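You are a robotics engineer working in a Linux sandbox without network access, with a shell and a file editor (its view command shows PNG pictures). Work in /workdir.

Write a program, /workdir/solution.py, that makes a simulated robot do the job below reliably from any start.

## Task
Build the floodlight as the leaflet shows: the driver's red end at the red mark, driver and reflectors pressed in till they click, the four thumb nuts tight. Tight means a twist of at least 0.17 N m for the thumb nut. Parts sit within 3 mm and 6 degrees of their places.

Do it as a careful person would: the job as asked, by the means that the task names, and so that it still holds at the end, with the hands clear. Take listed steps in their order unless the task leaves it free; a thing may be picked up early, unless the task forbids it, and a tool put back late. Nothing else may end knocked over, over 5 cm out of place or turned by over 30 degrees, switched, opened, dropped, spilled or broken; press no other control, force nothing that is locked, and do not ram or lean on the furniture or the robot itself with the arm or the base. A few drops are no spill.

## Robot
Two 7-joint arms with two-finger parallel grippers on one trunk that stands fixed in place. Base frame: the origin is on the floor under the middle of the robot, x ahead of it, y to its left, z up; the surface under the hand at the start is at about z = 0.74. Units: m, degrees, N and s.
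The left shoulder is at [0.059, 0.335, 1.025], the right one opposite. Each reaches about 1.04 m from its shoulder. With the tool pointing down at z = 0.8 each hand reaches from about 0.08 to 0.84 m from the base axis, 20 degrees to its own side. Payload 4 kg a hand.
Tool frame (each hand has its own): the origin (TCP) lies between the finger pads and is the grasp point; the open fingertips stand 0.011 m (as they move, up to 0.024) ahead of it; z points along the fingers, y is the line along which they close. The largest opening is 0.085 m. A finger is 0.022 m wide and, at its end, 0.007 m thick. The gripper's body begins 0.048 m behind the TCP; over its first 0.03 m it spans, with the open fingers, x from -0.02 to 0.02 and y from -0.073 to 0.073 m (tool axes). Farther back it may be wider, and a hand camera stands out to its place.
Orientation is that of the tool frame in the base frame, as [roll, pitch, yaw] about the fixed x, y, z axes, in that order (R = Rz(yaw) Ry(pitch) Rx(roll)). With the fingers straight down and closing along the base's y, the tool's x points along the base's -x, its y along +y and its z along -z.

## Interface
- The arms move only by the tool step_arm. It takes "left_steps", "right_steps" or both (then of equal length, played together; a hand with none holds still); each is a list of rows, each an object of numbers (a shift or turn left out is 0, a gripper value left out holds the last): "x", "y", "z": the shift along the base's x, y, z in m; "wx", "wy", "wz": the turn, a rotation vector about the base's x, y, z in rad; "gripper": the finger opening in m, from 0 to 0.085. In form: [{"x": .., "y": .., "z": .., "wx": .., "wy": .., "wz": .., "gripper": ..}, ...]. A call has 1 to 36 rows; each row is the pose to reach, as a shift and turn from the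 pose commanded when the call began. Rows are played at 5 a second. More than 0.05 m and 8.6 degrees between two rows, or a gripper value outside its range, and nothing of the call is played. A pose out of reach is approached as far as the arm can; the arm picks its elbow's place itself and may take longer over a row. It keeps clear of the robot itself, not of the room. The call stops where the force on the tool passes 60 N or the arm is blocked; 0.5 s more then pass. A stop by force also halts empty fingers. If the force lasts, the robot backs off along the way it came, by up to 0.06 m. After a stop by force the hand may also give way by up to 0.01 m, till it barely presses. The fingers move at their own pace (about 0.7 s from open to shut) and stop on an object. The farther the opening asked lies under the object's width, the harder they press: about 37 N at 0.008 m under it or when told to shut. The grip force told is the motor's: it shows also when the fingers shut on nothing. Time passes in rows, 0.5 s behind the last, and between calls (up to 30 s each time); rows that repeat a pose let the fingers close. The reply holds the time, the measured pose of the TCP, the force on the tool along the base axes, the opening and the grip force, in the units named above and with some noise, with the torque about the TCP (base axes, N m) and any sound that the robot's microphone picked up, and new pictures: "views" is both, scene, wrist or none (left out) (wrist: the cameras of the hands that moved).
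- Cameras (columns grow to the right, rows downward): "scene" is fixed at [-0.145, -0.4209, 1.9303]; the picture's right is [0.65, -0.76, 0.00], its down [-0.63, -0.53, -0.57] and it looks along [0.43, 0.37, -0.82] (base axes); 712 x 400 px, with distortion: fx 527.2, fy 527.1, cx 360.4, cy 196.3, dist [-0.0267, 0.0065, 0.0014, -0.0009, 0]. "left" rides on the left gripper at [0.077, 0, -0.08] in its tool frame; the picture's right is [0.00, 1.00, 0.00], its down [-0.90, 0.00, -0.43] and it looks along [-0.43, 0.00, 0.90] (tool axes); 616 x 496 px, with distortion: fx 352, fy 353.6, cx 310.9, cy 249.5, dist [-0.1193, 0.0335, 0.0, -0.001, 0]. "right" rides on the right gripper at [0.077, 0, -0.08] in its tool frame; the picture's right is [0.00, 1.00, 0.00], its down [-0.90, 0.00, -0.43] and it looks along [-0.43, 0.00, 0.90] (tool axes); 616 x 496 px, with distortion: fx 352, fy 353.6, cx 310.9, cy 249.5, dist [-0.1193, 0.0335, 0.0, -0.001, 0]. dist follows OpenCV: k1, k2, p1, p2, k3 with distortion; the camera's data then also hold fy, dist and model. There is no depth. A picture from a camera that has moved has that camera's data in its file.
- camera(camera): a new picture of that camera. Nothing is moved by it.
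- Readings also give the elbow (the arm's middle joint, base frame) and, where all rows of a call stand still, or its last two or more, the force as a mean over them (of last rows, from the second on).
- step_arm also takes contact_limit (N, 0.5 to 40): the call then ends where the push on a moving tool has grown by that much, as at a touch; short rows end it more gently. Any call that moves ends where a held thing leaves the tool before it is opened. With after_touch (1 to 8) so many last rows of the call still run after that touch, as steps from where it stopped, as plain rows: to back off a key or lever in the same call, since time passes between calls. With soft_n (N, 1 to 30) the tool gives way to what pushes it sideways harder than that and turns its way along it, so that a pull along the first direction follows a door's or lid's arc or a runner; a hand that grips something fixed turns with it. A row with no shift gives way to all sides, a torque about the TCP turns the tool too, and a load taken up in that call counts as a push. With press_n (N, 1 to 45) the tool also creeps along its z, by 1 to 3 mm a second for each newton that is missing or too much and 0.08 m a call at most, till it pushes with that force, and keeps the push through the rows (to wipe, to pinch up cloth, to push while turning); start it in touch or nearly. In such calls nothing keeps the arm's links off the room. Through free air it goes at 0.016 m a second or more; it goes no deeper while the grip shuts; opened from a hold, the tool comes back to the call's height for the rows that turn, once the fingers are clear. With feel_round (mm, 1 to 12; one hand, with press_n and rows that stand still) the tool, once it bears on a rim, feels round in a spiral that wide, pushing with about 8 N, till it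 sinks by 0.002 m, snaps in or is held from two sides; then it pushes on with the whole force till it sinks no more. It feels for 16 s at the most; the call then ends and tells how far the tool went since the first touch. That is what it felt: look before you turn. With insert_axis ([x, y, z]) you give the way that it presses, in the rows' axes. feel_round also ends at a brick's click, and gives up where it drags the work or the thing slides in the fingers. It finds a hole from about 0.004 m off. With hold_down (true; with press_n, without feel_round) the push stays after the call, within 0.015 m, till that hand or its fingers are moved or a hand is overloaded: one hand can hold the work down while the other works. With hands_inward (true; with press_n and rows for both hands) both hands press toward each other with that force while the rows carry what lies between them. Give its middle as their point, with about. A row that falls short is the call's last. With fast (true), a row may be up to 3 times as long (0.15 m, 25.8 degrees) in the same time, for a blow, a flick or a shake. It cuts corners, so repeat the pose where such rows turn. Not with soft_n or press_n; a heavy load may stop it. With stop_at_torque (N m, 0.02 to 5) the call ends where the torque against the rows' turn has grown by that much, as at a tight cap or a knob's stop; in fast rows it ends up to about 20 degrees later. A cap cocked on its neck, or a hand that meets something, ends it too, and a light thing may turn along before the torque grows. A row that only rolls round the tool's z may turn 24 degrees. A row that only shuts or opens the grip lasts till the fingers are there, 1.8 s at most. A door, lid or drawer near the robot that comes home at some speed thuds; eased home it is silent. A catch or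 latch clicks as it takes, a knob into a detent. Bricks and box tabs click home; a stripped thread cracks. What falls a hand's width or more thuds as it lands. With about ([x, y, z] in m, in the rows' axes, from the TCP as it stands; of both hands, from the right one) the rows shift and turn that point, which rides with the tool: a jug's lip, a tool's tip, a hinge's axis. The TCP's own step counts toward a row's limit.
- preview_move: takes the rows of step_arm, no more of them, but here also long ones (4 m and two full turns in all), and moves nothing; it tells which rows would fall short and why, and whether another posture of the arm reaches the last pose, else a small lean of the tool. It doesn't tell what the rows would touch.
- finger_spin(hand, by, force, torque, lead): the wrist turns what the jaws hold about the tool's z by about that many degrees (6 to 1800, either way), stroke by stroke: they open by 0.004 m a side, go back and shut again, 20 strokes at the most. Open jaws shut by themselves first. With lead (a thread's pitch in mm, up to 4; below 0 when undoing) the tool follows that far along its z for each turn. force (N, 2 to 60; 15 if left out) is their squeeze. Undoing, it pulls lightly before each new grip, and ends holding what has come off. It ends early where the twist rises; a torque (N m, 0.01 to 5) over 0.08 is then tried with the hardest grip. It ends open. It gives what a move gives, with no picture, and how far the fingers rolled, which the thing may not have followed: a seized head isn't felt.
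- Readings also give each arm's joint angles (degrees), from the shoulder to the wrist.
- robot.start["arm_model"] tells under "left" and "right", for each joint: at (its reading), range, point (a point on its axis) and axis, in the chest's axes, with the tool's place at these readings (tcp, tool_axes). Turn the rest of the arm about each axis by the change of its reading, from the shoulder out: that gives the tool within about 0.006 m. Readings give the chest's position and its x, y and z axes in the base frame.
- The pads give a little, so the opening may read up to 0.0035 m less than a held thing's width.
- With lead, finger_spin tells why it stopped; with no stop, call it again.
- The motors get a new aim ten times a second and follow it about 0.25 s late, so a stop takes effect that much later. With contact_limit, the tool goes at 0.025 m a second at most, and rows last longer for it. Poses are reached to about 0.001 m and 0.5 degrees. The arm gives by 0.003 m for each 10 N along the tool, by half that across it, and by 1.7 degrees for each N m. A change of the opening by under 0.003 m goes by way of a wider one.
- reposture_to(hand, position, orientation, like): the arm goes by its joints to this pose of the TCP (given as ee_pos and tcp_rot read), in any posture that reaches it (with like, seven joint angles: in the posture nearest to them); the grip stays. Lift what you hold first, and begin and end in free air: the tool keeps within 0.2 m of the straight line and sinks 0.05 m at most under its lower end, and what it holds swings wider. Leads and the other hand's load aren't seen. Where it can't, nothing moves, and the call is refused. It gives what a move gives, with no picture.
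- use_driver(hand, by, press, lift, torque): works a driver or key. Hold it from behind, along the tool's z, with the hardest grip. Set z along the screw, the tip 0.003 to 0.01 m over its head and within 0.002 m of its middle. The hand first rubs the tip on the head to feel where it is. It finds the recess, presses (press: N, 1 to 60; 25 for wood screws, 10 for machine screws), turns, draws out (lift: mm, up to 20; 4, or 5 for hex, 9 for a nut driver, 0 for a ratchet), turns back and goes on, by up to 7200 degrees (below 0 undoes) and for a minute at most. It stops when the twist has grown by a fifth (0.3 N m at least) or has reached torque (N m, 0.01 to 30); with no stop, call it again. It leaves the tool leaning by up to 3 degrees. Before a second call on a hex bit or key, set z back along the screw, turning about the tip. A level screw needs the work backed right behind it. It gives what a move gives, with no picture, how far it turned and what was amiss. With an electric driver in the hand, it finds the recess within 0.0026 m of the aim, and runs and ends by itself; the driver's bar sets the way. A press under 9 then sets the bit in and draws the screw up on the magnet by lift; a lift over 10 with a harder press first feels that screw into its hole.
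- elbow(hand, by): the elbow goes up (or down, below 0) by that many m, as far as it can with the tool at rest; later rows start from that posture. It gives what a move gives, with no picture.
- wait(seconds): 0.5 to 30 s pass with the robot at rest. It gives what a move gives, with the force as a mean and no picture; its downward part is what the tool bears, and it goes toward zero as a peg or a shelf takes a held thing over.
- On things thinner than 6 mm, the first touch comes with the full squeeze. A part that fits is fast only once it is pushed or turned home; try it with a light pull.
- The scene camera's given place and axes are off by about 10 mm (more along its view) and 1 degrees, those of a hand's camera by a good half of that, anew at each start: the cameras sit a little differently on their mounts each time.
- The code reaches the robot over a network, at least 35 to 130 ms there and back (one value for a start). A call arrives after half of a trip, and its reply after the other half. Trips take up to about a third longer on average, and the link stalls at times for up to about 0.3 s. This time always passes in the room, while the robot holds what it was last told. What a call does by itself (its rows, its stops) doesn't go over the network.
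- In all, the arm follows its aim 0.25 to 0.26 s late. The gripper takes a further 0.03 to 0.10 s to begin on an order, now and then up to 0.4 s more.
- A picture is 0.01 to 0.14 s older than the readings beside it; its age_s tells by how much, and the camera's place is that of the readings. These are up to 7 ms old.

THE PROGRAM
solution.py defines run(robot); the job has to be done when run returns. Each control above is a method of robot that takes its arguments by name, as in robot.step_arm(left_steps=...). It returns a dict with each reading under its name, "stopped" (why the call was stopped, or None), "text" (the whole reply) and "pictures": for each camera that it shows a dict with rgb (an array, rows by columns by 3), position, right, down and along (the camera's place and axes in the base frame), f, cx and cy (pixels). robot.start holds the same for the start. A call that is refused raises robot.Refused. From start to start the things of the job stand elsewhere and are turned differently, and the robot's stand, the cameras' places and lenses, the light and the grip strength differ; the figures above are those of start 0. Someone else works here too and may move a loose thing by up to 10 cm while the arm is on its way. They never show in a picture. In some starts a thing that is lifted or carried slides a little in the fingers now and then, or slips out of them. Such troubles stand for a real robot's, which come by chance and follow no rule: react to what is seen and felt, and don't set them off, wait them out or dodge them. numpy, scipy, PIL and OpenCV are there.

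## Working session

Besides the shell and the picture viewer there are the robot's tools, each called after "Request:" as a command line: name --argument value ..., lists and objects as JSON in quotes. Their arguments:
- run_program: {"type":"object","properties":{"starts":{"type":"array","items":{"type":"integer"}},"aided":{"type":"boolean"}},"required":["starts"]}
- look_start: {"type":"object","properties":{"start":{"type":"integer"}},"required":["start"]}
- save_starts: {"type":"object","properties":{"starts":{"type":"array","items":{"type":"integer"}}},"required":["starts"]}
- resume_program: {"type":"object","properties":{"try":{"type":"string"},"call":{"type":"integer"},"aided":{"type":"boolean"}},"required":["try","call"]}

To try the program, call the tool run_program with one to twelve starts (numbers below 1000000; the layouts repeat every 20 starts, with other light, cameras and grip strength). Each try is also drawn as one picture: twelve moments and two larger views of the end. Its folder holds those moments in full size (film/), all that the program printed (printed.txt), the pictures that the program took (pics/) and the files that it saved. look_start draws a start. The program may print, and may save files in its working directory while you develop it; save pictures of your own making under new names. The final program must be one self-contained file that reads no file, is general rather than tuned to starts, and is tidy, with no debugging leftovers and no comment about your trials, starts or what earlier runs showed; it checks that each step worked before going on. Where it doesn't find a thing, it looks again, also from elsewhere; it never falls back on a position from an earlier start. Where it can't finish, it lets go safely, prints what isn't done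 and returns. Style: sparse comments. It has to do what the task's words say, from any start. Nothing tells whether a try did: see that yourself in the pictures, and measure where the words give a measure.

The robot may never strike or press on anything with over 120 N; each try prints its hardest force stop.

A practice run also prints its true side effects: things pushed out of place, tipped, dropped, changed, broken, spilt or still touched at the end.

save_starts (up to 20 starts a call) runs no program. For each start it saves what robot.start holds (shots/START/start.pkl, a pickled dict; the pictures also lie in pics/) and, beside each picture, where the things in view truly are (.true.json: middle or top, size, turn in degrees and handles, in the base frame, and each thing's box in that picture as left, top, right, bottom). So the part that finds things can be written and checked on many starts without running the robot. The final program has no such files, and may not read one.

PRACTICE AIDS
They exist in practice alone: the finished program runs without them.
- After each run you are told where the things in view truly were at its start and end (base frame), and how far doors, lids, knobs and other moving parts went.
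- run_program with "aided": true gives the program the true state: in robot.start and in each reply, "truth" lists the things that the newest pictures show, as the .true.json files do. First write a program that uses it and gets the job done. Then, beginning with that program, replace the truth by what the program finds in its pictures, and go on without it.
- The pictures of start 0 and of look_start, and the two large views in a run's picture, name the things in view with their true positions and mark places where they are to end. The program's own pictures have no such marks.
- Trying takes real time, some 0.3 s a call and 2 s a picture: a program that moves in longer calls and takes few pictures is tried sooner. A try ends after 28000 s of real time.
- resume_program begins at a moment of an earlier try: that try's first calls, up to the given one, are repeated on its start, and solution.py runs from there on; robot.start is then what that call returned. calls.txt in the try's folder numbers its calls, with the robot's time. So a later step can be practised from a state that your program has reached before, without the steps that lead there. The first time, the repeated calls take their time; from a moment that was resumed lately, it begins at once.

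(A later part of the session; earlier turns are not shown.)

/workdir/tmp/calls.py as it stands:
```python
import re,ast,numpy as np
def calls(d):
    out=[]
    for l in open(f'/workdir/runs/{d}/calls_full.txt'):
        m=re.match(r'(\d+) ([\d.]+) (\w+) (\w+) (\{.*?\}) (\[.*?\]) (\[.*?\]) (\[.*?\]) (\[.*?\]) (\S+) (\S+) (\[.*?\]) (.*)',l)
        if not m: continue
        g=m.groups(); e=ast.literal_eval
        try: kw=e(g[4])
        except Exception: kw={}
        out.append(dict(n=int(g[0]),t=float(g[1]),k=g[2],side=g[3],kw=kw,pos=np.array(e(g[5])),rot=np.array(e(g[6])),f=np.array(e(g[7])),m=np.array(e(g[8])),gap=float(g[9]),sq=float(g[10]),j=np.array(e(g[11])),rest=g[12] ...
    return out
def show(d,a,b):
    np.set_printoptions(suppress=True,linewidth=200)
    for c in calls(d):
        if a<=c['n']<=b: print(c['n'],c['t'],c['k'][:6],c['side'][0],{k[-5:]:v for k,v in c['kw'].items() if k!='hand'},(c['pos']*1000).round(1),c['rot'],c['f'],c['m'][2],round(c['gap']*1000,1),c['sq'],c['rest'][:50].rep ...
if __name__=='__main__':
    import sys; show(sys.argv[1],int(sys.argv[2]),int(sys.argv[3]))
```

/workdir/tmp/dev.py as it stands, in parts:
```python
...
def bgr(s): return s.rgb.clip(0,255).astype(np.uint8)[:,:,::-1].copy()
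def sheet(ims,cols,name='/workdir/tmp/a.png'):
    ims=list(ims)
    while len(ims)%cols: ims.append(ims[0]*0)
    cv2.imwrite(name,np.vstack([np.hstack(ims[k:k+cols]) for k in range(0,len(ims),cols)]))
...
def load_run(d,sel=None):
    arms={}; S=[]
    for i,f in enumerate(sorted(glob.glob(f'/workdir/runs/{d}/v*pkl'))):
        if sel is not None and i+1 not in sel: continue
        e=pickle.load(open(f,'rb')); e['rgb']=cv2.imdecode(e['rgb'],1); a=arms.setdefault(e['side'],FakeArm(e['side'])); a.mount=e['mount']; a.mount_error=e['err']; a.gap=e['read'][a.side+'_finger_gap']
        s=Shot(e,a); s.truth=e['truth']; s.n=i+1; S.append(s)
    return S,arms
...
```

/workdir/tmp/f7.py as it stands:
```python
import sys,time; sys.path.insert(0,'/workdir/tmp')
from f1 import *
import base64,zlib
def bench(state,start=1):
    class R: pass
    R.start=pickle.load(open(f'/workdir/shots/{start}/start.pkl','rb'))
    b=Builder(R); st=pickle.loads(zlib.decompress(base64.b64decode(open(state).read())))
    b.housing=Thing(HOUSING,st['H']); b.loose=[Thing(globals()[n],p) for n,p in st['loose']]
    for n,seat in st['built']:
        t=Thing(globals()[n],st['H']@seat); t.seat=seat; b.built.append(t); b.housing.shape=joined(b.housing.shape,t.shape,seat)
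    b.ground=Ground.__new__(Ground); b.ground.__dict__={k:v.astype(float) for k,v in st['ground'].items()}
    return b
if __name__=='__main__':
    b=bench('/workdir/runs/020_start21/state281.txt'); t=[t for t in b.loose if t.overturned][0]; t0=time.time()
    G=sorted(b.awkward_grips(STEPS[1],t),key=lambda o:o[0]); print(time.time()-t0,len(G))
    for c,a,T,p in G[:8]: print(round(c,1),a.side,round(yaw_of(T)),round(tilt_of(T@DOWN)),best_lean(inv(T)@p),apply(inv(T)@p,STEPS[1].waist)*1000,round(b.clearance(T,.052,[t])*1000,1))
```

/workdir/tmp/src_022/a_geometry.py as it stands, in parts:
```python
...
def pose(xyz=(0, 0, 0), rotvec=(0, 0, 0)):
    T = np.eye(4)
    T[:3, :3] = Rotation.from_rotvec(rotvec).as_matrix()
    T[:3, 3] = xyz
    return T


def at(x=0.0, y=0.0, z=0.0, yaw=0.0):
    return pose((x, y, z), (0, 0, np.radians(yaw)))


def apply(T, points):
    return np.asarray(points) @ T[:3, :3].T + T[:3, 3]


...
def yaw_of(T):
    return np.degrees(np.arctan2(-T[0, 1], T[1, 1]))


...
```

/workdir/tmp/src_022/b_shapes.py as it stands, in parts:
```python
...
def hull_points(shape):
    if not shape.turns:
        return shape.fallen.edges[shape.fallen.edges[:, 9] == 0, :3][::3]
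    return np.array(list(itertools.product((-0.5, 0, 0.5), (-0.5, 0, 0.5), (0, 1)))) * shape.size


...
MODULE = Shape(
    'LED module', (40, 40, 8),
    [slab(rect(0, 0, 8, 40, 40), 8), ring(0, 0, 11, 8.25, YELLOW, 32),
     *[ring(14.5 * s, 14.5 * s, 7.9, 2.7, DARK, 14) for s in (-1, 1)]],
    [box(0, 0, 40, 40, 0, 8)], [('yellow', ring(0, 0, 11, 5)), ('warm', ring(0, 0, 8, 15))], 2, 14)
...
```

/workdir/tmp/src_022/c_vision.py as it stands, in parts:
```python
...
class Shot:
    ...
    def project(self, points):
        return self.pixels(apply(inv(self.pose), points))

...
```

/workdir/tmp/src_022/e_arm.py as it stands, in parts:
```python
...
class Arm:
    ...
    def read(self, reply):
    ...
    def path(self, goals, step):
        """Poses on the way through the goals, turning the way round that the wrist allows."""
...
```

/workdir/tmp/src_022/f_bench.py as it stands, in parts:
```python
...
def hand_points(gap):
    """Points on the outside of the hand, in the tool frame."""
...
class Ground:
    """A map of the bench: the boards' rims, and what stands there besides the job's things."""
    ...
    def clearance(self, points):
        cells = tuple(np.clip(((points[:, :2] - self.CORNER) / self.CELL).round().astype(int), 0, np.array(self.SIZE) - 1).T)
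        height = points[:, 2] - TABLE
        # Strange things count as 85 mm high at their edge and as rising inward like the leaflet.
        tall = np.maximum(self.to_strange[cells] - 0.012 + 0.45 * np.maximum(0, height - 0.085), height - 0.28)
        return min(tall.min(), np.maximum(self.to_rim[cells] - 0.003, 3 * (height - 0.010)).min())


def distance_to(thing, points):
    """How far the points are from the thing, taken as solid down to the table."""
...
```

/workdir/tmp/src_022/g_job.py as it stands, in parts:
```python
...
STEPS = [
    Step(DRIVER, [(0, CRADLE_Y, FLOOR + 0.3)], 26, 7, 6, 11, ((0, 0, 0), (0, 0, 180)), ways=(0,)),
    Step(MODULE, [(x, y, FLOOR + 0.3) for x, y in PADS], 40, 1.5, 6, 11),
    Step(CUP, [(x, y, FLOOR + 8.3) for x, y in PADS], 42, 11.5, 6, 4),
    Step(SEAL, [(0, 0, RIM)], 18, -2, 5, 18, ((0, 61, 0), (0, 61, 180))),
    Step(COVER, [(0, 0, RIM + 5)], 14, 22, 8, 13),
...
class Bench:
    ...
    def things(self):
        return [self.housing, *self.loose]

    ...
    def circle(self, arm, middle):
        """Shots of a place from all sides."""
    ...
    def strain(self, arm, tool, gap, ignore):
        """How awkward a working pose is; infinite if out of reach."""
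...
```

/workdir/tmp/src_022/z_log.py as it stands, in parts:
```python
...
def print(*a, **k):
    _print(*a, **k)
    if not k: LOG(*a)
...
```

View /workdir/tmp/a.png

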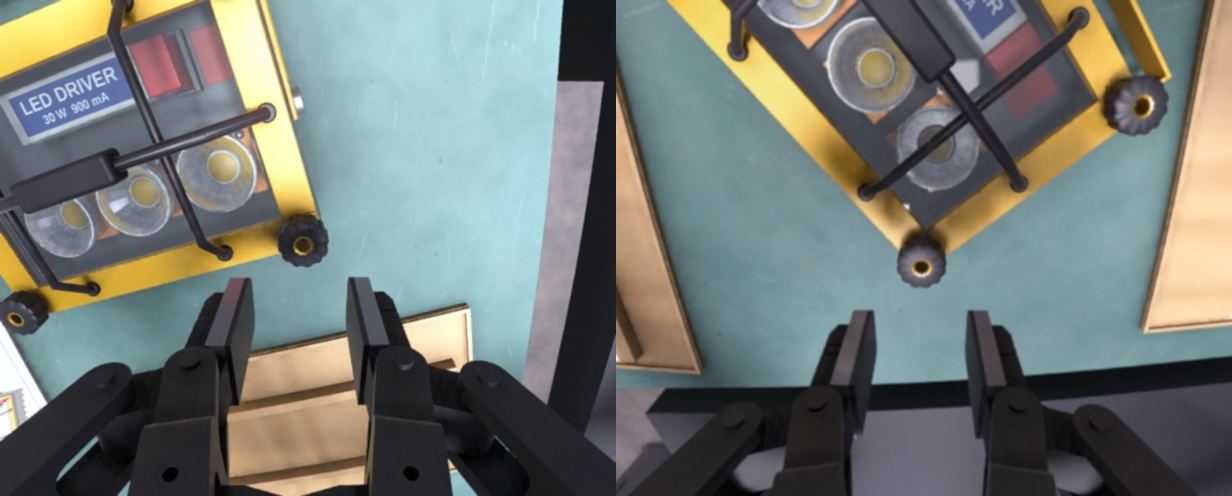

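```bash
cd /workdir && grep -n -E "^stock|cand reflector" runs/022_start36/log.txt | sed -E "s/\('(hou|dri|LED|sea|cov|thu)'[^)]*\),? ?//g" | cut -c1-120 | awk '/stock/{print; next} /True/{print}' | head -60; python3 - <<'E'
import sys; sys.path.insert(0,'/workdir/tmp')
from dev import *
import re
L=open('/workdir/runs/022_start36/log.txt').read()
i=L.index('reflector right 2.2 call 716'); print(L[i:i+1800])
E
```

```text
9:   cand reflector 1.15 12 [ 305.6 -314.8  740.4] 1.0 72 0.92 True
10:   cand reflector 1.15 5 [541.4 190.5 741.6] 1.0 72 1.0 True
11:   cand reflector 1.12 8 [ 347.1 -143.8  746.8] 1.0 72 1.0 True
18:stock [('ref', 306, -315, 740), ('ref', 541, 191, 742), ('ref', 347, -144, 747), ]
65:   cand reflector 1.16 12 [ 308.9 -306.6  739.2] 1.0 72 1.0 True
66:   cand reflector 1.16 3 [540.9 192.7 739.7] 1.0 72 1.0 True
67:   cand reflector 1.11 8 [ 350.4 -135.9  746.2] 1.0 72 1.0 True
74:stock [('ref', 309, -307, 739), ('ref', 541, 193, 740), ('ref', 350, -136, 746), ]
88:   cand reflector 1.15 31 [ 309.1 -306.5  739.4] 1.0 72 1.0 True
89:   cand reflector 1.15 34 [541.1 192.7 739.7] 1.0 72 1.0 True
90:   cand reflector 1.14 27 [ 350.4 -136.1  745.6] 1.0 72 0.83 True
97:stock [('ref', 309, -307, 739), ('ref', 541, 193, 740), ('ref', 350, -136, 746), ]
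164:   cand reflector 1.16 61 [541.  192.6 739.7] 1.0 72 1.0 True
165:   cand reflector 1.15 66 [ 309.  -306.7  739.4] 1.0 72 1.0 True
166:   cand reflector 1.13 67 [ 350.4 -136.1  745.7] 1.0 72 1.0 True
173:stock [('ref', 541, 193, 740), ('ref', 309, -307, 739), ('ref', 350, -136, 746), ]
247:   cand reflector 1.18 87 [542.7 193.7 739.5] 1.0 72 1.0 True
248:   cand reflector 1.17 85 [ 308.9 -306.5  738.9] 1.0 72 1.0 True
249:   cand reflector 1.11 86 [ 350.4 -135.8  745.4] 1.0 72 0.79 True
256:stock [('ref', 543, 194, 739), ('ref', 309, -307, 739), ('ref', 350, -136, 745), ]
270:   cand reflector 1.16 96 [540.9 192.7 739.6] 1.0 72 1.0 True
271:   cand reflector 1.15 100 [ 309.  -306.7  739.9] 1.0 72 0.88 True
272:   cand reflector 1.11 105 [ 350.4 -136.3  745.8] 1.0 72 0.58 True
279:stock [('ref', 541, 193, 740), ('ref', 309, -307, 740), ('ref', 350, -136, 746), ]
293:   cand reflector 1.17 120 [ 309.  -306.7  739.3] 1.0 72 1.0 True
294:   cand reflector 1.16 113 [541.  192.4 739.7] 1.0 72 1.0 True
295:   cand reflector 1.13 116 [ 350.6 -136.   746.1] 1.0 72 0.92 True
302:stock [('ref', 309, -307, 739), ('ref', 541, 192, 740), ('ref', 351, -136, 746), ]
333:   cand reflector 1.15 137 [ 309.  -306.5  739.1] 1.0 72 1.0 True
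334:   cand reflector 1.11 138 [ 350.7 -135.8  745.6] 1.0 72 0.88 True
342:   cand reflector 0.79 138 [ 539.9 -409.1  742.9] 0.58 43 1.0 True
349:stock [('ref', 309, -306, 739), ('ref', 351, -136, 746), ('ref', 540, -409, 743), ]
384:   cand reflector 1.17 166 [ 309.1 -306.7  739.3] 1.0 72 1.0 True
385:   cand reflector 1.14 162 [ 350.4 -136.2  745.5] 1.0 72 0.96 True
393:   cand reflector 0.81 165 [ 507.5 -401.7  802.1] 0.58 44 1.0 True
400:stock [('ref', 309, -307, 739), ('ref', 350, -136, 746), ('ref', 507, -402, 802), ]
411:   cand reflector 1.16 176 [ 309.  -306.3  739.3] 1.0 72 1.0 True
412:   cand reflector 1.1 177 [ 350.6 -135.8  745.9] 1.0 72 0.79 True
416:   cand reflector 0.81 181 [ 506.7 -401.9  802.1] 0.54 39 1.0 True
423:stock [('ref', 309, -306, 739), ('ref', 351, -136, 746), ('ref', 507, -402, 802), ]
495:   cand reflector 1.15 210 [ 349.  -136.3  745.4] 1.0 72 0.75 True
521:   cand reflector 1.17 219 [ 307.3 -307.1  739.7] 1.0 72 1.0 True
556:   cand reflector 0.77 234 [ 506.2 -375.5  797.2] 0.57 41 1.0 True
563:stock [('ref', 506, -376, 797), ]
584:   cand reflector 0.77 253 [ 517.1 -405.4  781.7] 0.57 41 1.0 True
591:stock [('ref', 517, -405, 782), ]
611:   cand reflector 0.8 265 [ 513.9 -414.   776.6] 0.6 43 1.0 True
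618:stock [('ref', 514, -414, 777), ]
638:   cand reflector 0.8 287 [ 502.3 -428.9  757.3] 0.58 43 1.0 True
645:stock [('ref', 502, -429, 757), ]
736:   cand reflector 0.78 328 [ 526.2 -425.6  766.3] 0.57 43 1.0 True
743:stock [('ref', 526, -426, 766), ]
819:   cand reflector 0.76 367 [ 515.8 -416.1  772.4] 0.56 40 1.0 True
826:stock [('ref', 516, -416, 772), ]
847:   cand reflector 0.79 395 [ 506.8 -403.   801.6] 0.63 48 1.0 True
854:stock [('ref', 507, -403, 802), ]
reflector right 2.2 call 716
  grasp cost 2.2 wind 7 room 0.009
   cand reflector 0.66 228 [ 507.6 -410.4  798.7] 0.27 15 1.0 False
   cand reflector 0.65 228 [ 507.2 -386.7  800.2] 0.39 24 1.0 False
  seen 0.22 27 [ 506.7 -400.5  801.4] -15.0 tilt 3.4 
Looking again: the reflector is no longer where it was.
   cand housing 0.92 237 [368.6 147.2 740. ] 0.94 876 1.0 True
  housing 0.76 3179 [-0.2  0.2 -0.3  0.2  0.2  3.3]
   cand reflector 0.84 237 [562.3 198.  740.5] 0.38 27 1.0 False
   cand reflector 0.84 239 [566.4 208.3 733.4] 0.35 25 1.0 False
   cand reflector 0.82 231 [333.2 105.1 742.7] 0.57 8 0.0 False
   cand reflector 0.77 236 [418.5 162.9 742.8] 0.59 10 1.0 False
   cand reflector 0.77 234 [ 506.2 -375.5  797.2] 0.57 41 1.0 True
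   cand seal frame 1.16 236 [316.5 432.4 759.9] 0.83 290 0.89 True
   cand cover 1.06 239 [480.1 436.9 757.9] 0.91 355 0.82 True
   cand thumb nut 1.24 234 [ 361.8 -221.2  745.3] 0.92 70 1.0 True
   cand thumb nut 1.22 230 [254.2 -94.8 745.8] 0.88 67 0.92 True
   cand thumb nut 1.22 233 [389.4 -67.3 745.2] 0.86 65 0.96 True
   cand thumb nut 1.18 230 [ 287.6 -152.9  746.1] 0.88 67 0.92 True
stock [('hou', 369, 148, 740), ('ref', 506, -376, 797), ('sea', 316, 432, 760), ('cov', 480, 437, 758), ('thu', 362, -221, 745), ('thu', 254, -95, 746), ('thu', 389, -67, 745), ('thu', 288, -153, 746)]
  doubtful [ 505.9 -376.4  796.8]
   fallen reflector 245 5 [ 517.8 -378.4  815.4] 98 0.68
   fallen reflector 245 5 [ 509.  -367.1  796.3] 23 0.51
   fallen reflector 245 5 [ 495.9 -384.1  804.3] 62 0.72
   fallen reflector 245 5 [ 515.5 -402.6  822.9] 154 0.83
   fallen reflector 245 5 [ 513.7 -400.1  817.7] 178 0.84
   fallen reflector 242 5 [ 511.8 -376.9  797.1] 21 0.66
   fallen reflector 242 5 [ 510.6 -369.8  827.7] 99 0.74
   fallen reflecto
```

```bash
cd /workdir && python3 - <<'E'
import sys; sys.path.insert(0,'/workdir/tmp')
from dev import *
S,_=load_run('022_start36',(113,237,239,242,245,23))
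ims=[]
for s in S:
    im=bgr(s); cv2.putText(im,str(s.n),(5,20),0,.7,(0,0,255),2)
    for p in ((.562,.205,.756),(.5137,-.4,.81)):
        cv2.circle(im,tuple(s.project(np.array(p)).astype(int)),30,(0,0,255),1)
    ims.append(im)
sheet(ims,3)
E
python3 tmp/calls.py 022_start36 338 362 | cut -c1-150
```

```text
339 769.2 repost r {} [ 349.6   40.1 1069.8] [-179.7    0.    89.8] [-0.2 -0.6 -0.8] 0.02 85.2 0.1 
341 771.9 repost r {} [ 546.6   37.2 1070.3] [179.9   0.1  89.8] [ 0.4 -0.4  0. ] -0.03 85.2 0.0 
343 774.1 repost r {} [ 549.6 -160.7 1070.6] [179.8   0.   89.8] [0.3 0.6 0.3] -0.02 85.2 0.1 
345 776.3 repost r {} [ 549.9 -360.2 1070.4] [179.8   0.1  89.8] [-0.2  0.7  0.1] 0.03 85.2 0.1 
347 811.8 step_a r {'steps': 28} [322.4 142.2 823.3] [165.5  -0.1 162.8] [-0.4  0.2 -0.6] 0.03 52.4 0.0 
348 813.0 step_a r {'steps': 3} [323.4 144.3 822.5] [165.5  -0.1 162.8] [-0.7  0.4  0. ] 0.0 52.4 0.2 
350 819.6 step_a r {'steps': 30, 'limit': 5} [325.5 152.8 788. ] [165.5  -0.1 162.8] [-1.3  0.5 -0.3] 0.0 52.4 0.0 
351 820.8 step_a r {'steps': 3} [325.5 153.  789.2] [165.5  -0.1 162.8] [-0.4 -0.3  0.2] 0.01 52.4 0.1 
352 822.0 step_a r {'steps': 3} [325.2 151.7 788.9] [165.5   0.3 162.3] [-0.8  0.2  0.2] -0.06 52.4 0.1 
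353 823.5 step_a r {'steps': 3} [325.5 151.5 789. ] [165.5   0.3 162.8] [-0.3  0.4  0.4] -0.03 40.0 24.7 
354 828.9 step_a r {'steps': 24, 'limit': 7} [324.  147.2 808.4] [165.5   0.3 162.8] [-0.2  0.1 -0.6] -0.02 40.0 24.6 
355 834.5 step_a r {'steps': 25} [510.4  87.6 796.3] [179.5  -1.3  42.8] [ 0.5  0.5 -0.8] 0.03 40.0 25.2 
356 840.7 step_a r {'steps': 36, 'limit': 4} [510.3  86.5 767.3] [-180.    -1.    42.8] [ 0.3 -0.1  0.1] -0.01 40.0 24.5 stopped in row 28 (right hand
357 842.0 step_a r {'steps': 3} [510.8  86.  767.1] [-179.8   -1.5   42.8] [-0.1  0.  -0.2] 0.02 49.4 0.1 
358 844.2 step_a r {'steps': 8} [510.6  85.9 789.2] [-179.8   -1.5   42.8] [ 0.6 -0.4  0. ] -0.01 49.4 0.0 
359 846.4 step_a r {'steps': 8} [510.4  85.6 841.6] [-179.8   -1.5   42.8] [-1.1  0.1 -0.3] 0.01 49.4 0.0 
360 853.1 step_a r {'steps': 31} [ 316.3 -594.5 1058.5] [179.7   0.1  75. ] [ 0.  -0.2 -0.4] -0.01 49.4 0.1 
361 856.3 repost r {} [ 316.9 -594.5 1059.8] [180.    0.1  75. ] [-0.1 -0.5 -0.7] -0.03 49.4 0.0 
362 861.9 step_a l {'steps': 25} [481.9  91.7 881. ] [-179.9   15.   165.5] [0.6 0.7 1. ] 0.0 85.2 0.0 
```

View /workdir/tmp/a.png

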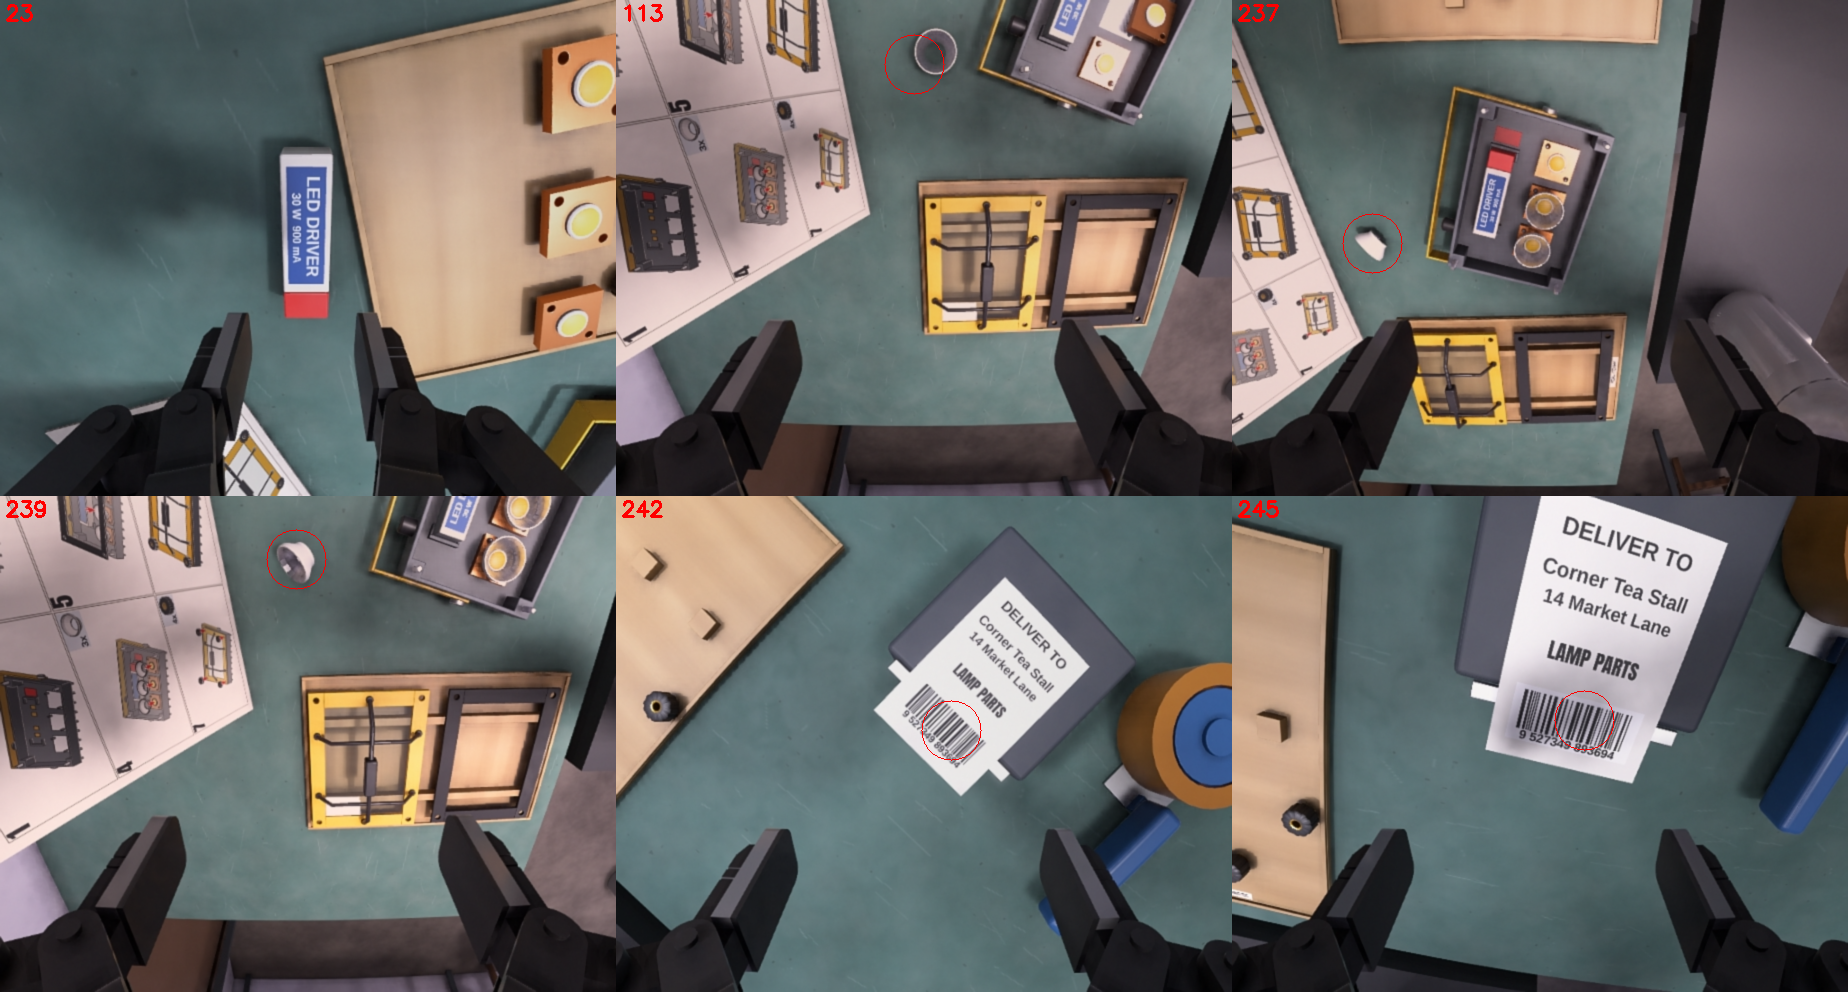

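```bash
cd /workdir; grep -E "^stock|^LED|Looking|seen|gap|  held|seated|left the" runs/022_start36/log.txt | sed -E "s/\('(dri|ref|sea|cov|thu)'[^)]*\),? ?//g" | cut -c1-110 | sed -n '16,75p'
```

```text
  gap 0.04 24.6 [ 0.8 -0.7  0.6]
  held 50 0.97 [-0.4  0.1 -0.2 -0.9 -4.1  0.1] 
  held 51 0.97 [ 0.  -0.  -0.1 -0.1  0.1 -3. ] 
  held 52 0.95 [ 0.   0.   0.  -0.2 -3.2  0.4] 
  held 53 0.96 [ 0.   0.  -0.  -0.3 -1.8  0.3] 
  held 54 0.8 [-0.  -0.  -0.   0.2  1.7 -0.3] 
  seated 0.94 105 [-0.  -0.6 -0.4  0.7  7.6 -2.2] 
LED module left 0.1 call 163
  seen 1.0 224 [ 433.2 -200.3  753.8] 89.3 tilt 0.4 
  gap 0.0399 24.5 [-0.4 -0.2  0.1]
  held 59 0.95 [-0.4  0.1 -0.1  0.4 -4.1 -0.4] 
  !! 178 stopped in row 19 (left hand): the held thing left the tool; the commanded pose is now the measured o
Looking again: the left hand lost its part.
stock [('hou', 355, 158, 740), ('LED', 437, -56, 753), ('LED', 321, 167, 763), ]
LED module left 14.57 call 219
  seen 0.97 218 [321.8 169.3 764.6] 71.1 tilt 19.9 
Looking again: the left hand lost its part.
stock [('hou', 371, 148, 740), ('LED', 436, -56, 753), ('LED', 329, 155, 760), ]
LED module left 14.41 call 256
  seen 0.97 218 [329.6 156.3 764.7] 70.9 tilt 18.5 
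  gap 0.0439 24.4 [-1.   3.4  1. ]
Looking again: the fingers did not close on the LED module.
stock [('hou', 376, 146, 740), ('LED', 435, -56, 751), ('LED', 330, 158, 761), ]
LED module left 17.42 call 301
  seen 0.95 188 [329.9 158.3 764.2] 72.3 tilt 19.1 
  gap 0.0438 24.8 [-1.9  0.2  0.9]
Looking again: the fingers did not close on the LED module.
stock [('hou', 376, 146, 740), ('LED', 436, -56, 754), ('LED', 330, 155, 766), ]
  gap 0.04 24.7 [-0.3  0.4  0.4]
LED module left 0.17 call 371
  seen 1.0 224 [506.9  84.5 739.7] 132.6 tilt 0.8 
  gap 0.0401 24.9 [-0.7 -0.2  0.3]
  held 130 1.0 [-0.9 -0.6 -0.  -0.  -8.4  2.3] 
  !! 386 stopped in row 10 (left hand): the held thing left the tool; the commanded pose is now the measured o
Looking again: the left hand lost its part.
stock [('hou', 375, 146, 740), ('LED', 436, -55, 754), ('LED', 511, 159, 740), ]
LED module left 2.65 call 416
  seen 0.99 222 [434.9 -56.5 754.1] 89.4 tilt 0.5 
  gap 0.0399 24.2 [-0.8 -0.4  0.2]
  held 146 0.9 [-0.1 -0.6  0.4  2.5 -6.1 -1.5] 
  held 147 0.97 [-0.  -0.   0.   1.5 -0.6 -1.4] 
  held 148 0.98 [-0.1 -0.   0.1  0.8  0.1  0. ] 
  held 149 0.98 [-0.   0.   0.   0.4  0.8 -0. ] 
  held 150 0.9 [-0.1 -0.   0.1  0.4  1.2  0.7] 
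  seated 0.96 107 [ 0.3 -0.9 -0.1 -1.1  2.8  0.9] 
LED module left 12.55 call 452
  seen 0.99 221 [511.1 159.2 740.4] 102.3 tilt 0.8 
Looking again: the fingers met something beside the LED module.
stock [('hou', 374, 146, 740), ('LED', 513, 160, 740), ]
LED module left 13.89 call 492
  seen 1.0 224 [511.3 159.2 740.3] 102.4 tilt 0.2 
Looking again: the fingers met something beside the LED module.
stock [('hou', 369, 147, 740), ('LED', 512, 159, 740), ]
  gap 0.0398 24.8 [-1.3 -1.  -0.1]
  gap 0.0402 25.0 [-0.2  0.3  0.6]
  gap 0.04 24.9 [ 0.3 -0.5 -0.4]
LED module left 0.01 call 605
  seen 1.0 224 [554.2  92.7 739.7] 93.4 tilt 0.4 
  gap 0.0399 25.4 [ 0.  -0.4  1. ]
  held 203 0.96 [-0.  -0.2 -0.4 -1.3  0.7  0.7] 
```

```bash
cd /workdir && python3 tmp/calls.py 022_start36 224 234 | cut -c1-170;  python3 tmp/calls.py 022_start36 261 270 | cut -c1-170; python3 tmp/calls.py 022_start36 457 464 | cut -c1-170; grep -v -E "cand|stage|fallen" runs/022_start33/log.txt | sed -n '/call 542/,/turning/p' | cut -c1-200; python3 tmp/calls.py 022_start33 547 558 | cut -c1-170
```

```text
224 529.4 step_a l {'steps': 9} [312.3 164.9 803.4] [ 177.5   20.2 -109.5] [-8.4  6.4 25.7] -0.15 57.0 10.7 
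225 530.8 step_a l {'steps': 4} [321.6 155.4 792.6] [-179.1   19.3 -108.7] [-7.1  0.8 13.6] 0.03 59.6 8.2 
226 532.4 step_a l {'steps': 3} [321.3 155.3 793.1] [-179.3   19.9 -108.8] [-4.8 -1.9  9.4] 0.06 58.1 4.9 
227 534.0 wait r {'conds': 1} [ 316.  -594.4 1060. ] [-179.7    0.    74.9] [ 0.3 -0.4  0.1] 0.0 85.2 0.0 
228 536.1 step_a l {'steps': 8} [320.7 149.7 809.4] [-179.2   20.  -108.8] [ 0.4 -0.1  0.9] -0.02 52.3 0.2 
229 538.1 step_a l {'steps': 7} [319.6 149.2 848.9] [-179.2   20.  -108.8] [-0.5  0.8  0.1] -0.01 52.3 0.0 
230 540.8 step_a l {'steps': 11} [ 318.9  151.2 1041.6] [-179.2   20.  -108.8] [ 0.9 -0.1 -0.6] 0.01 85.0 0.0 
231 547.0 repost l {} [ 349.7  569.6 1070.4] [-179.9    0.  -125. ] [ 0.6  0.5 -0.3] 0.01 85.0 0.1 
233 549.3 repost l {} [ 349.7  369.6 1070.1] [ 180.     0.1 -125.1] [-0.5 -0.1  0.7] 0.0 85.0 0.1 
262 616.9 step_a l {'steps': 9} [324.7 147.1 795. ] [ 179.1   18.2 -109.5] [-3.2  1.2 -0.6] 0.04 52.7 1.3 
263 618.1 step_a l {'steps': 3} [325.8 147.  795.5] [ 179.6   18.6 -109.3] [-4.6  0.3 -1.9] 0.12 53.4 1.9 
264 619.2 step_a l {'steps': 3} [327.3 146.7 796.3] [ 179.4   18.6 -109.2] [-3.2  2.  -1.4] 0.01 52.9 1.2 
265 620.4 step_a l {'steps': 3} [327.2 146.7 796.5] [ 179.5   18.5 -109.1] [-2.9  1.  -1.5] 0.09 52.9 1.5 
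267 622.9 step_a l {'steps': 9, 'limit': 5} [327.8 148.9 788.3] [ 179.3   18.4 -109.6] [-1.2  0.2  1.6] 0.02 53.0 0.6 
268 624.0 step_a l {'steps': 3} [327.8 148.6 787.4] [ 179.3   18.5 -109.1] [ 0.4  0.2 -0.2] 0.02 53.0 0.1 
269 625.2 step_a l {'steps': 3} [326.9 149.2 787.4] [ 179.3   18.5 -109.7] [ 0.3  0.  -0.6] -0.02 53.0 0.1 
270 631.1 step_a l {'steps': 3} [326.3 151.2 787.6] [ 179.4   18.7 -108.8] [-1.   3.4  1. ] 0.44 43.9 24.4 
457 1044.9 step_a l {'steps': 10} [513.3 159.  777.2] [-179.9   -0.2  -77.9] [ 3.  -0.6  3.8] 0.01 55.2 0.1 
458 1046.0 step_a l {'steps': 3} [512.1 158.1 774.3] [-179.9    0.2  -77.8] [ 3.7 -1.6  4.9] 0.03 56.1 0.0 
459 1047.2 step_a l {'steps': 3} [511.8 158.  773.9] [-179.9    0.1  -77.8] [ 4.  -3.   4.3] 0.05 56.1 0.0 
460 1048.4 step_a l {'steps': 3} [510.4 158.5 773.2] [179.9   0.1 -77.7] [ 3.  -4.1  4.3] 0.09 56.3 0.0 
462 1050.1 step_a l {'steps': 9, 'limit': 5} [512.3 158.6 773.3] [179.9  -0.3 -77.7] [2.8 1.6 4.6] 0.04 56.1 0.0 stopped in row 5 (left hand): the force on the too
463 1051.6 wait r {'conds': 1} [ 317.7 -593.2 1060.6] [179.6   0.1  74.8] [ 0.3  0.5 -0.1] -0.04 85.4 0.1 
464 1053.8 step_a l {'steps': 8} [511.  159.2 793.2] [179.8  -0.1 -77.7] [0.1 0.9 1.6] -0.02 53.0 0.1 
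thumb nut right 1.88 call 542
  grasp cost 1.88 wind 132 room 0.003
  seen 0.88 134 [ 276.7 -137.5  742.2] 0.0 tilt 3.0 
  grasp cost 1.88 wind 132 room 0.003
  before 0.91 [ 0.3  0.2 -0.5  2.9  8.8 -0. ]
  gap 0.0284 23.7 [0.  0.7 0.3]
Looking again: the fingers did not close on the thumb nut.
  housing 0.77 3561 [ 0.2 -0.4  0.1  0.1 -0.6 -1. ]
stock [('hou', 483, 175, 740), ('thu', 274, -139, 741)]
thumb nut left 4.43 call 586
  grasp cost 4.43 wind 141 room 0.001
  seen 0.86 130 [ 274.7 -137.6  739.6] 75.0 tilt 0.5 
  grasp cost 4.72 wind 140 room 0.001
  before 0.91 [-0.2 -0.1  0.3 -2.6  3.9  0. ]
Looking again: the fingers met something beside the thumb nut.
  housing 0.74 3019 [-0.4  0.1 -0.2  0.1  0.3  0.9]
stock [('hou', 483, 176, 740), ('thu', 274, -139, 740)]
  turning left 1.74 lean 40 (np.float64(-38.98011256480214), 0) wind 58 waist [ 8.  -0.  19.7] room 0.005
548 1413.1 step_a r {'steps': 11} [ 277.3 -138.1  786.8] [180.    0.1  89.9] [-0.7 -0.3 -0.4] 0.0 36.8 0.1 
549 1414.2 step_a r {'steps': 3} [ 277.5 -138.1  787. ] [179.9   0.1  89.9] [ 0.1 -0.5  0.1] 0.01 36.8 0.0 
550 1415.4 step_a r {'steps': 3} [ 276.1 -138.1  785.6] [180.    0.1  89.9] [0.9 0.3 0. ] 0.03 36.8 0.1 
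552 1419.0 step_a r {'steps': 15, 'limit': 5} [ 277.4 -137.3  769.5] [-179.8   -0.1   90.3] [-0.4 -0.8  0. ] 0.01 36.8 0.1 
553 1420.2 step_a r {'steps': 3} [ 277.  -138.   769.7] [-179.8   -0.1   90.3] [-0.1 -0.9  0.3] -0.03 36.8 0.1 
554 1421.3 step_a r {'steps': 3} [ 276.9 -137.5  769.7] [179.8   0.2  89.8] [0.3 0.  0. ] -0.01 36.8 0.1 
555 1427.3 step_a r {'steps': 3} [ 276.8 -137.6  769.7] [179.8   0.2  89.8] [0.  0.7 0.3] -0.03 28.4 23.7 
556 1428.8 wait r {'conds': 1} [ 276.8 -137.6  769.7] [179.8   0.2  89.8] [0.4 0.6 0.4] -0.03 28.4 24.0 
557 1430.2 step_a r {'steps': 3} [ 276.8 -137.6  769.7] [179.8   0.2  89.8] [-0.3 -1.3  0.3] 0.02 37.3 0.1 
558 1432.3 step_a r {'steps': 8} [ 276.3 -137.   790. ] [179.8   0.2  89.8] [0.2 0.  0.2] -0.02 37.3 0.0 
```

```bash
cd /workdir && head -12 tmp/f1.py && cat > tmp/m1.py <<'E'
import sys; sys.path.insert(0,'/workdir/tmp')
from f7 import *
def draw(b,z=3):
    g=b.ground; im=np.zeros((*Ground.SIZE,3),np.uint8); im[:]=(60,90,60); im[g.to_strange<0]=(200,200,200); im[abs(g.to_rim)<.003]=(0,140,255)
    im=cv2.resize(im,None,fx=z,fy=z,interpolation=cv2.INTER_NEAREST)
    px=lambda p:((np.asarray(p)[...,:2]-Ground.CORNER)/Ground.CELL*z+z/2)[...,::-1].astype(np.int32)
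    for t in b.things():
        cv2.polylines(im,[cv2.convexHull(px(apply(t.pose,hull_points(t.shape))).copy())],True,(0,0,255),1)
    for o in getattr(g,'oddments',[]): cv2.circle(im,tuple(px(o).tolist()),5,(255,0,255),1)
    return im[::-1,::-1]
if __name__=='__main__':
    b=bench('/workdir/runs/022_start36/state452.txt',16); t=[t for t in b.loose if t.shape is MODULE][0]; st=STEPS[1]
    for turn in (0,90,180,270):
        T=t.pose@at(yaw=turn)@st.holds[0]; P=apply(T,hand_points(st.opening)); print(turn,round(yaw_of(T)),b.ground.clearance(P),distance_to(b.housing,P).min(),[b.strain(a,T,st.opening,[t]) for a in b.arms])
    sheet([draw(bench('/workdir/runs/022_start36/state52.txt',16))[100:],draw(b)[100:]],1)
E
python3 tmp/m1.py
```

```text
import sys; sys.path.insert(0,'/workdir/tmp')
import dev
from dev import *
import re,ast
dev.LOG=lambda *a:None
def fallen():
    out=[]
    for f in sorted(glob.glob('/workdir/runs/018_*/log.txt')):
        for l in open(f):
            m=re.match(r'FALLEN (.*?) (\[.*?\]) (\S+) (\S+) (\[.*?\]) (\d+)',l)
            if m: out.append(dict(d=f.split('/')[3],name=m.group(1),c=np.array(ast.literal_eval(m.group(2))),yaw=float(m.group(3)),tilt=float(m.group(4)),z=ast.literal_eval(m.group(5)),n=int(m.group(6))))
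    return out
0 102 -0.003 -0.012513286451879685 [np.float64(12.528106657904281), np.float64(13.409613818895625)]
90 -168 -0.003 -0.0021872065859949996 [np.float64(4.921812314201015), np.float64(5.0188881058193555)]
180 -78 -0.003 -0.012513286451879685 [np.float64(13.226943828736129), np.float64(12.625144290112264)]
270 12 -0.003 -0.0021872065859949996 [np.float64(4.903187685798986), np.float64(4.993764731750244)]
```

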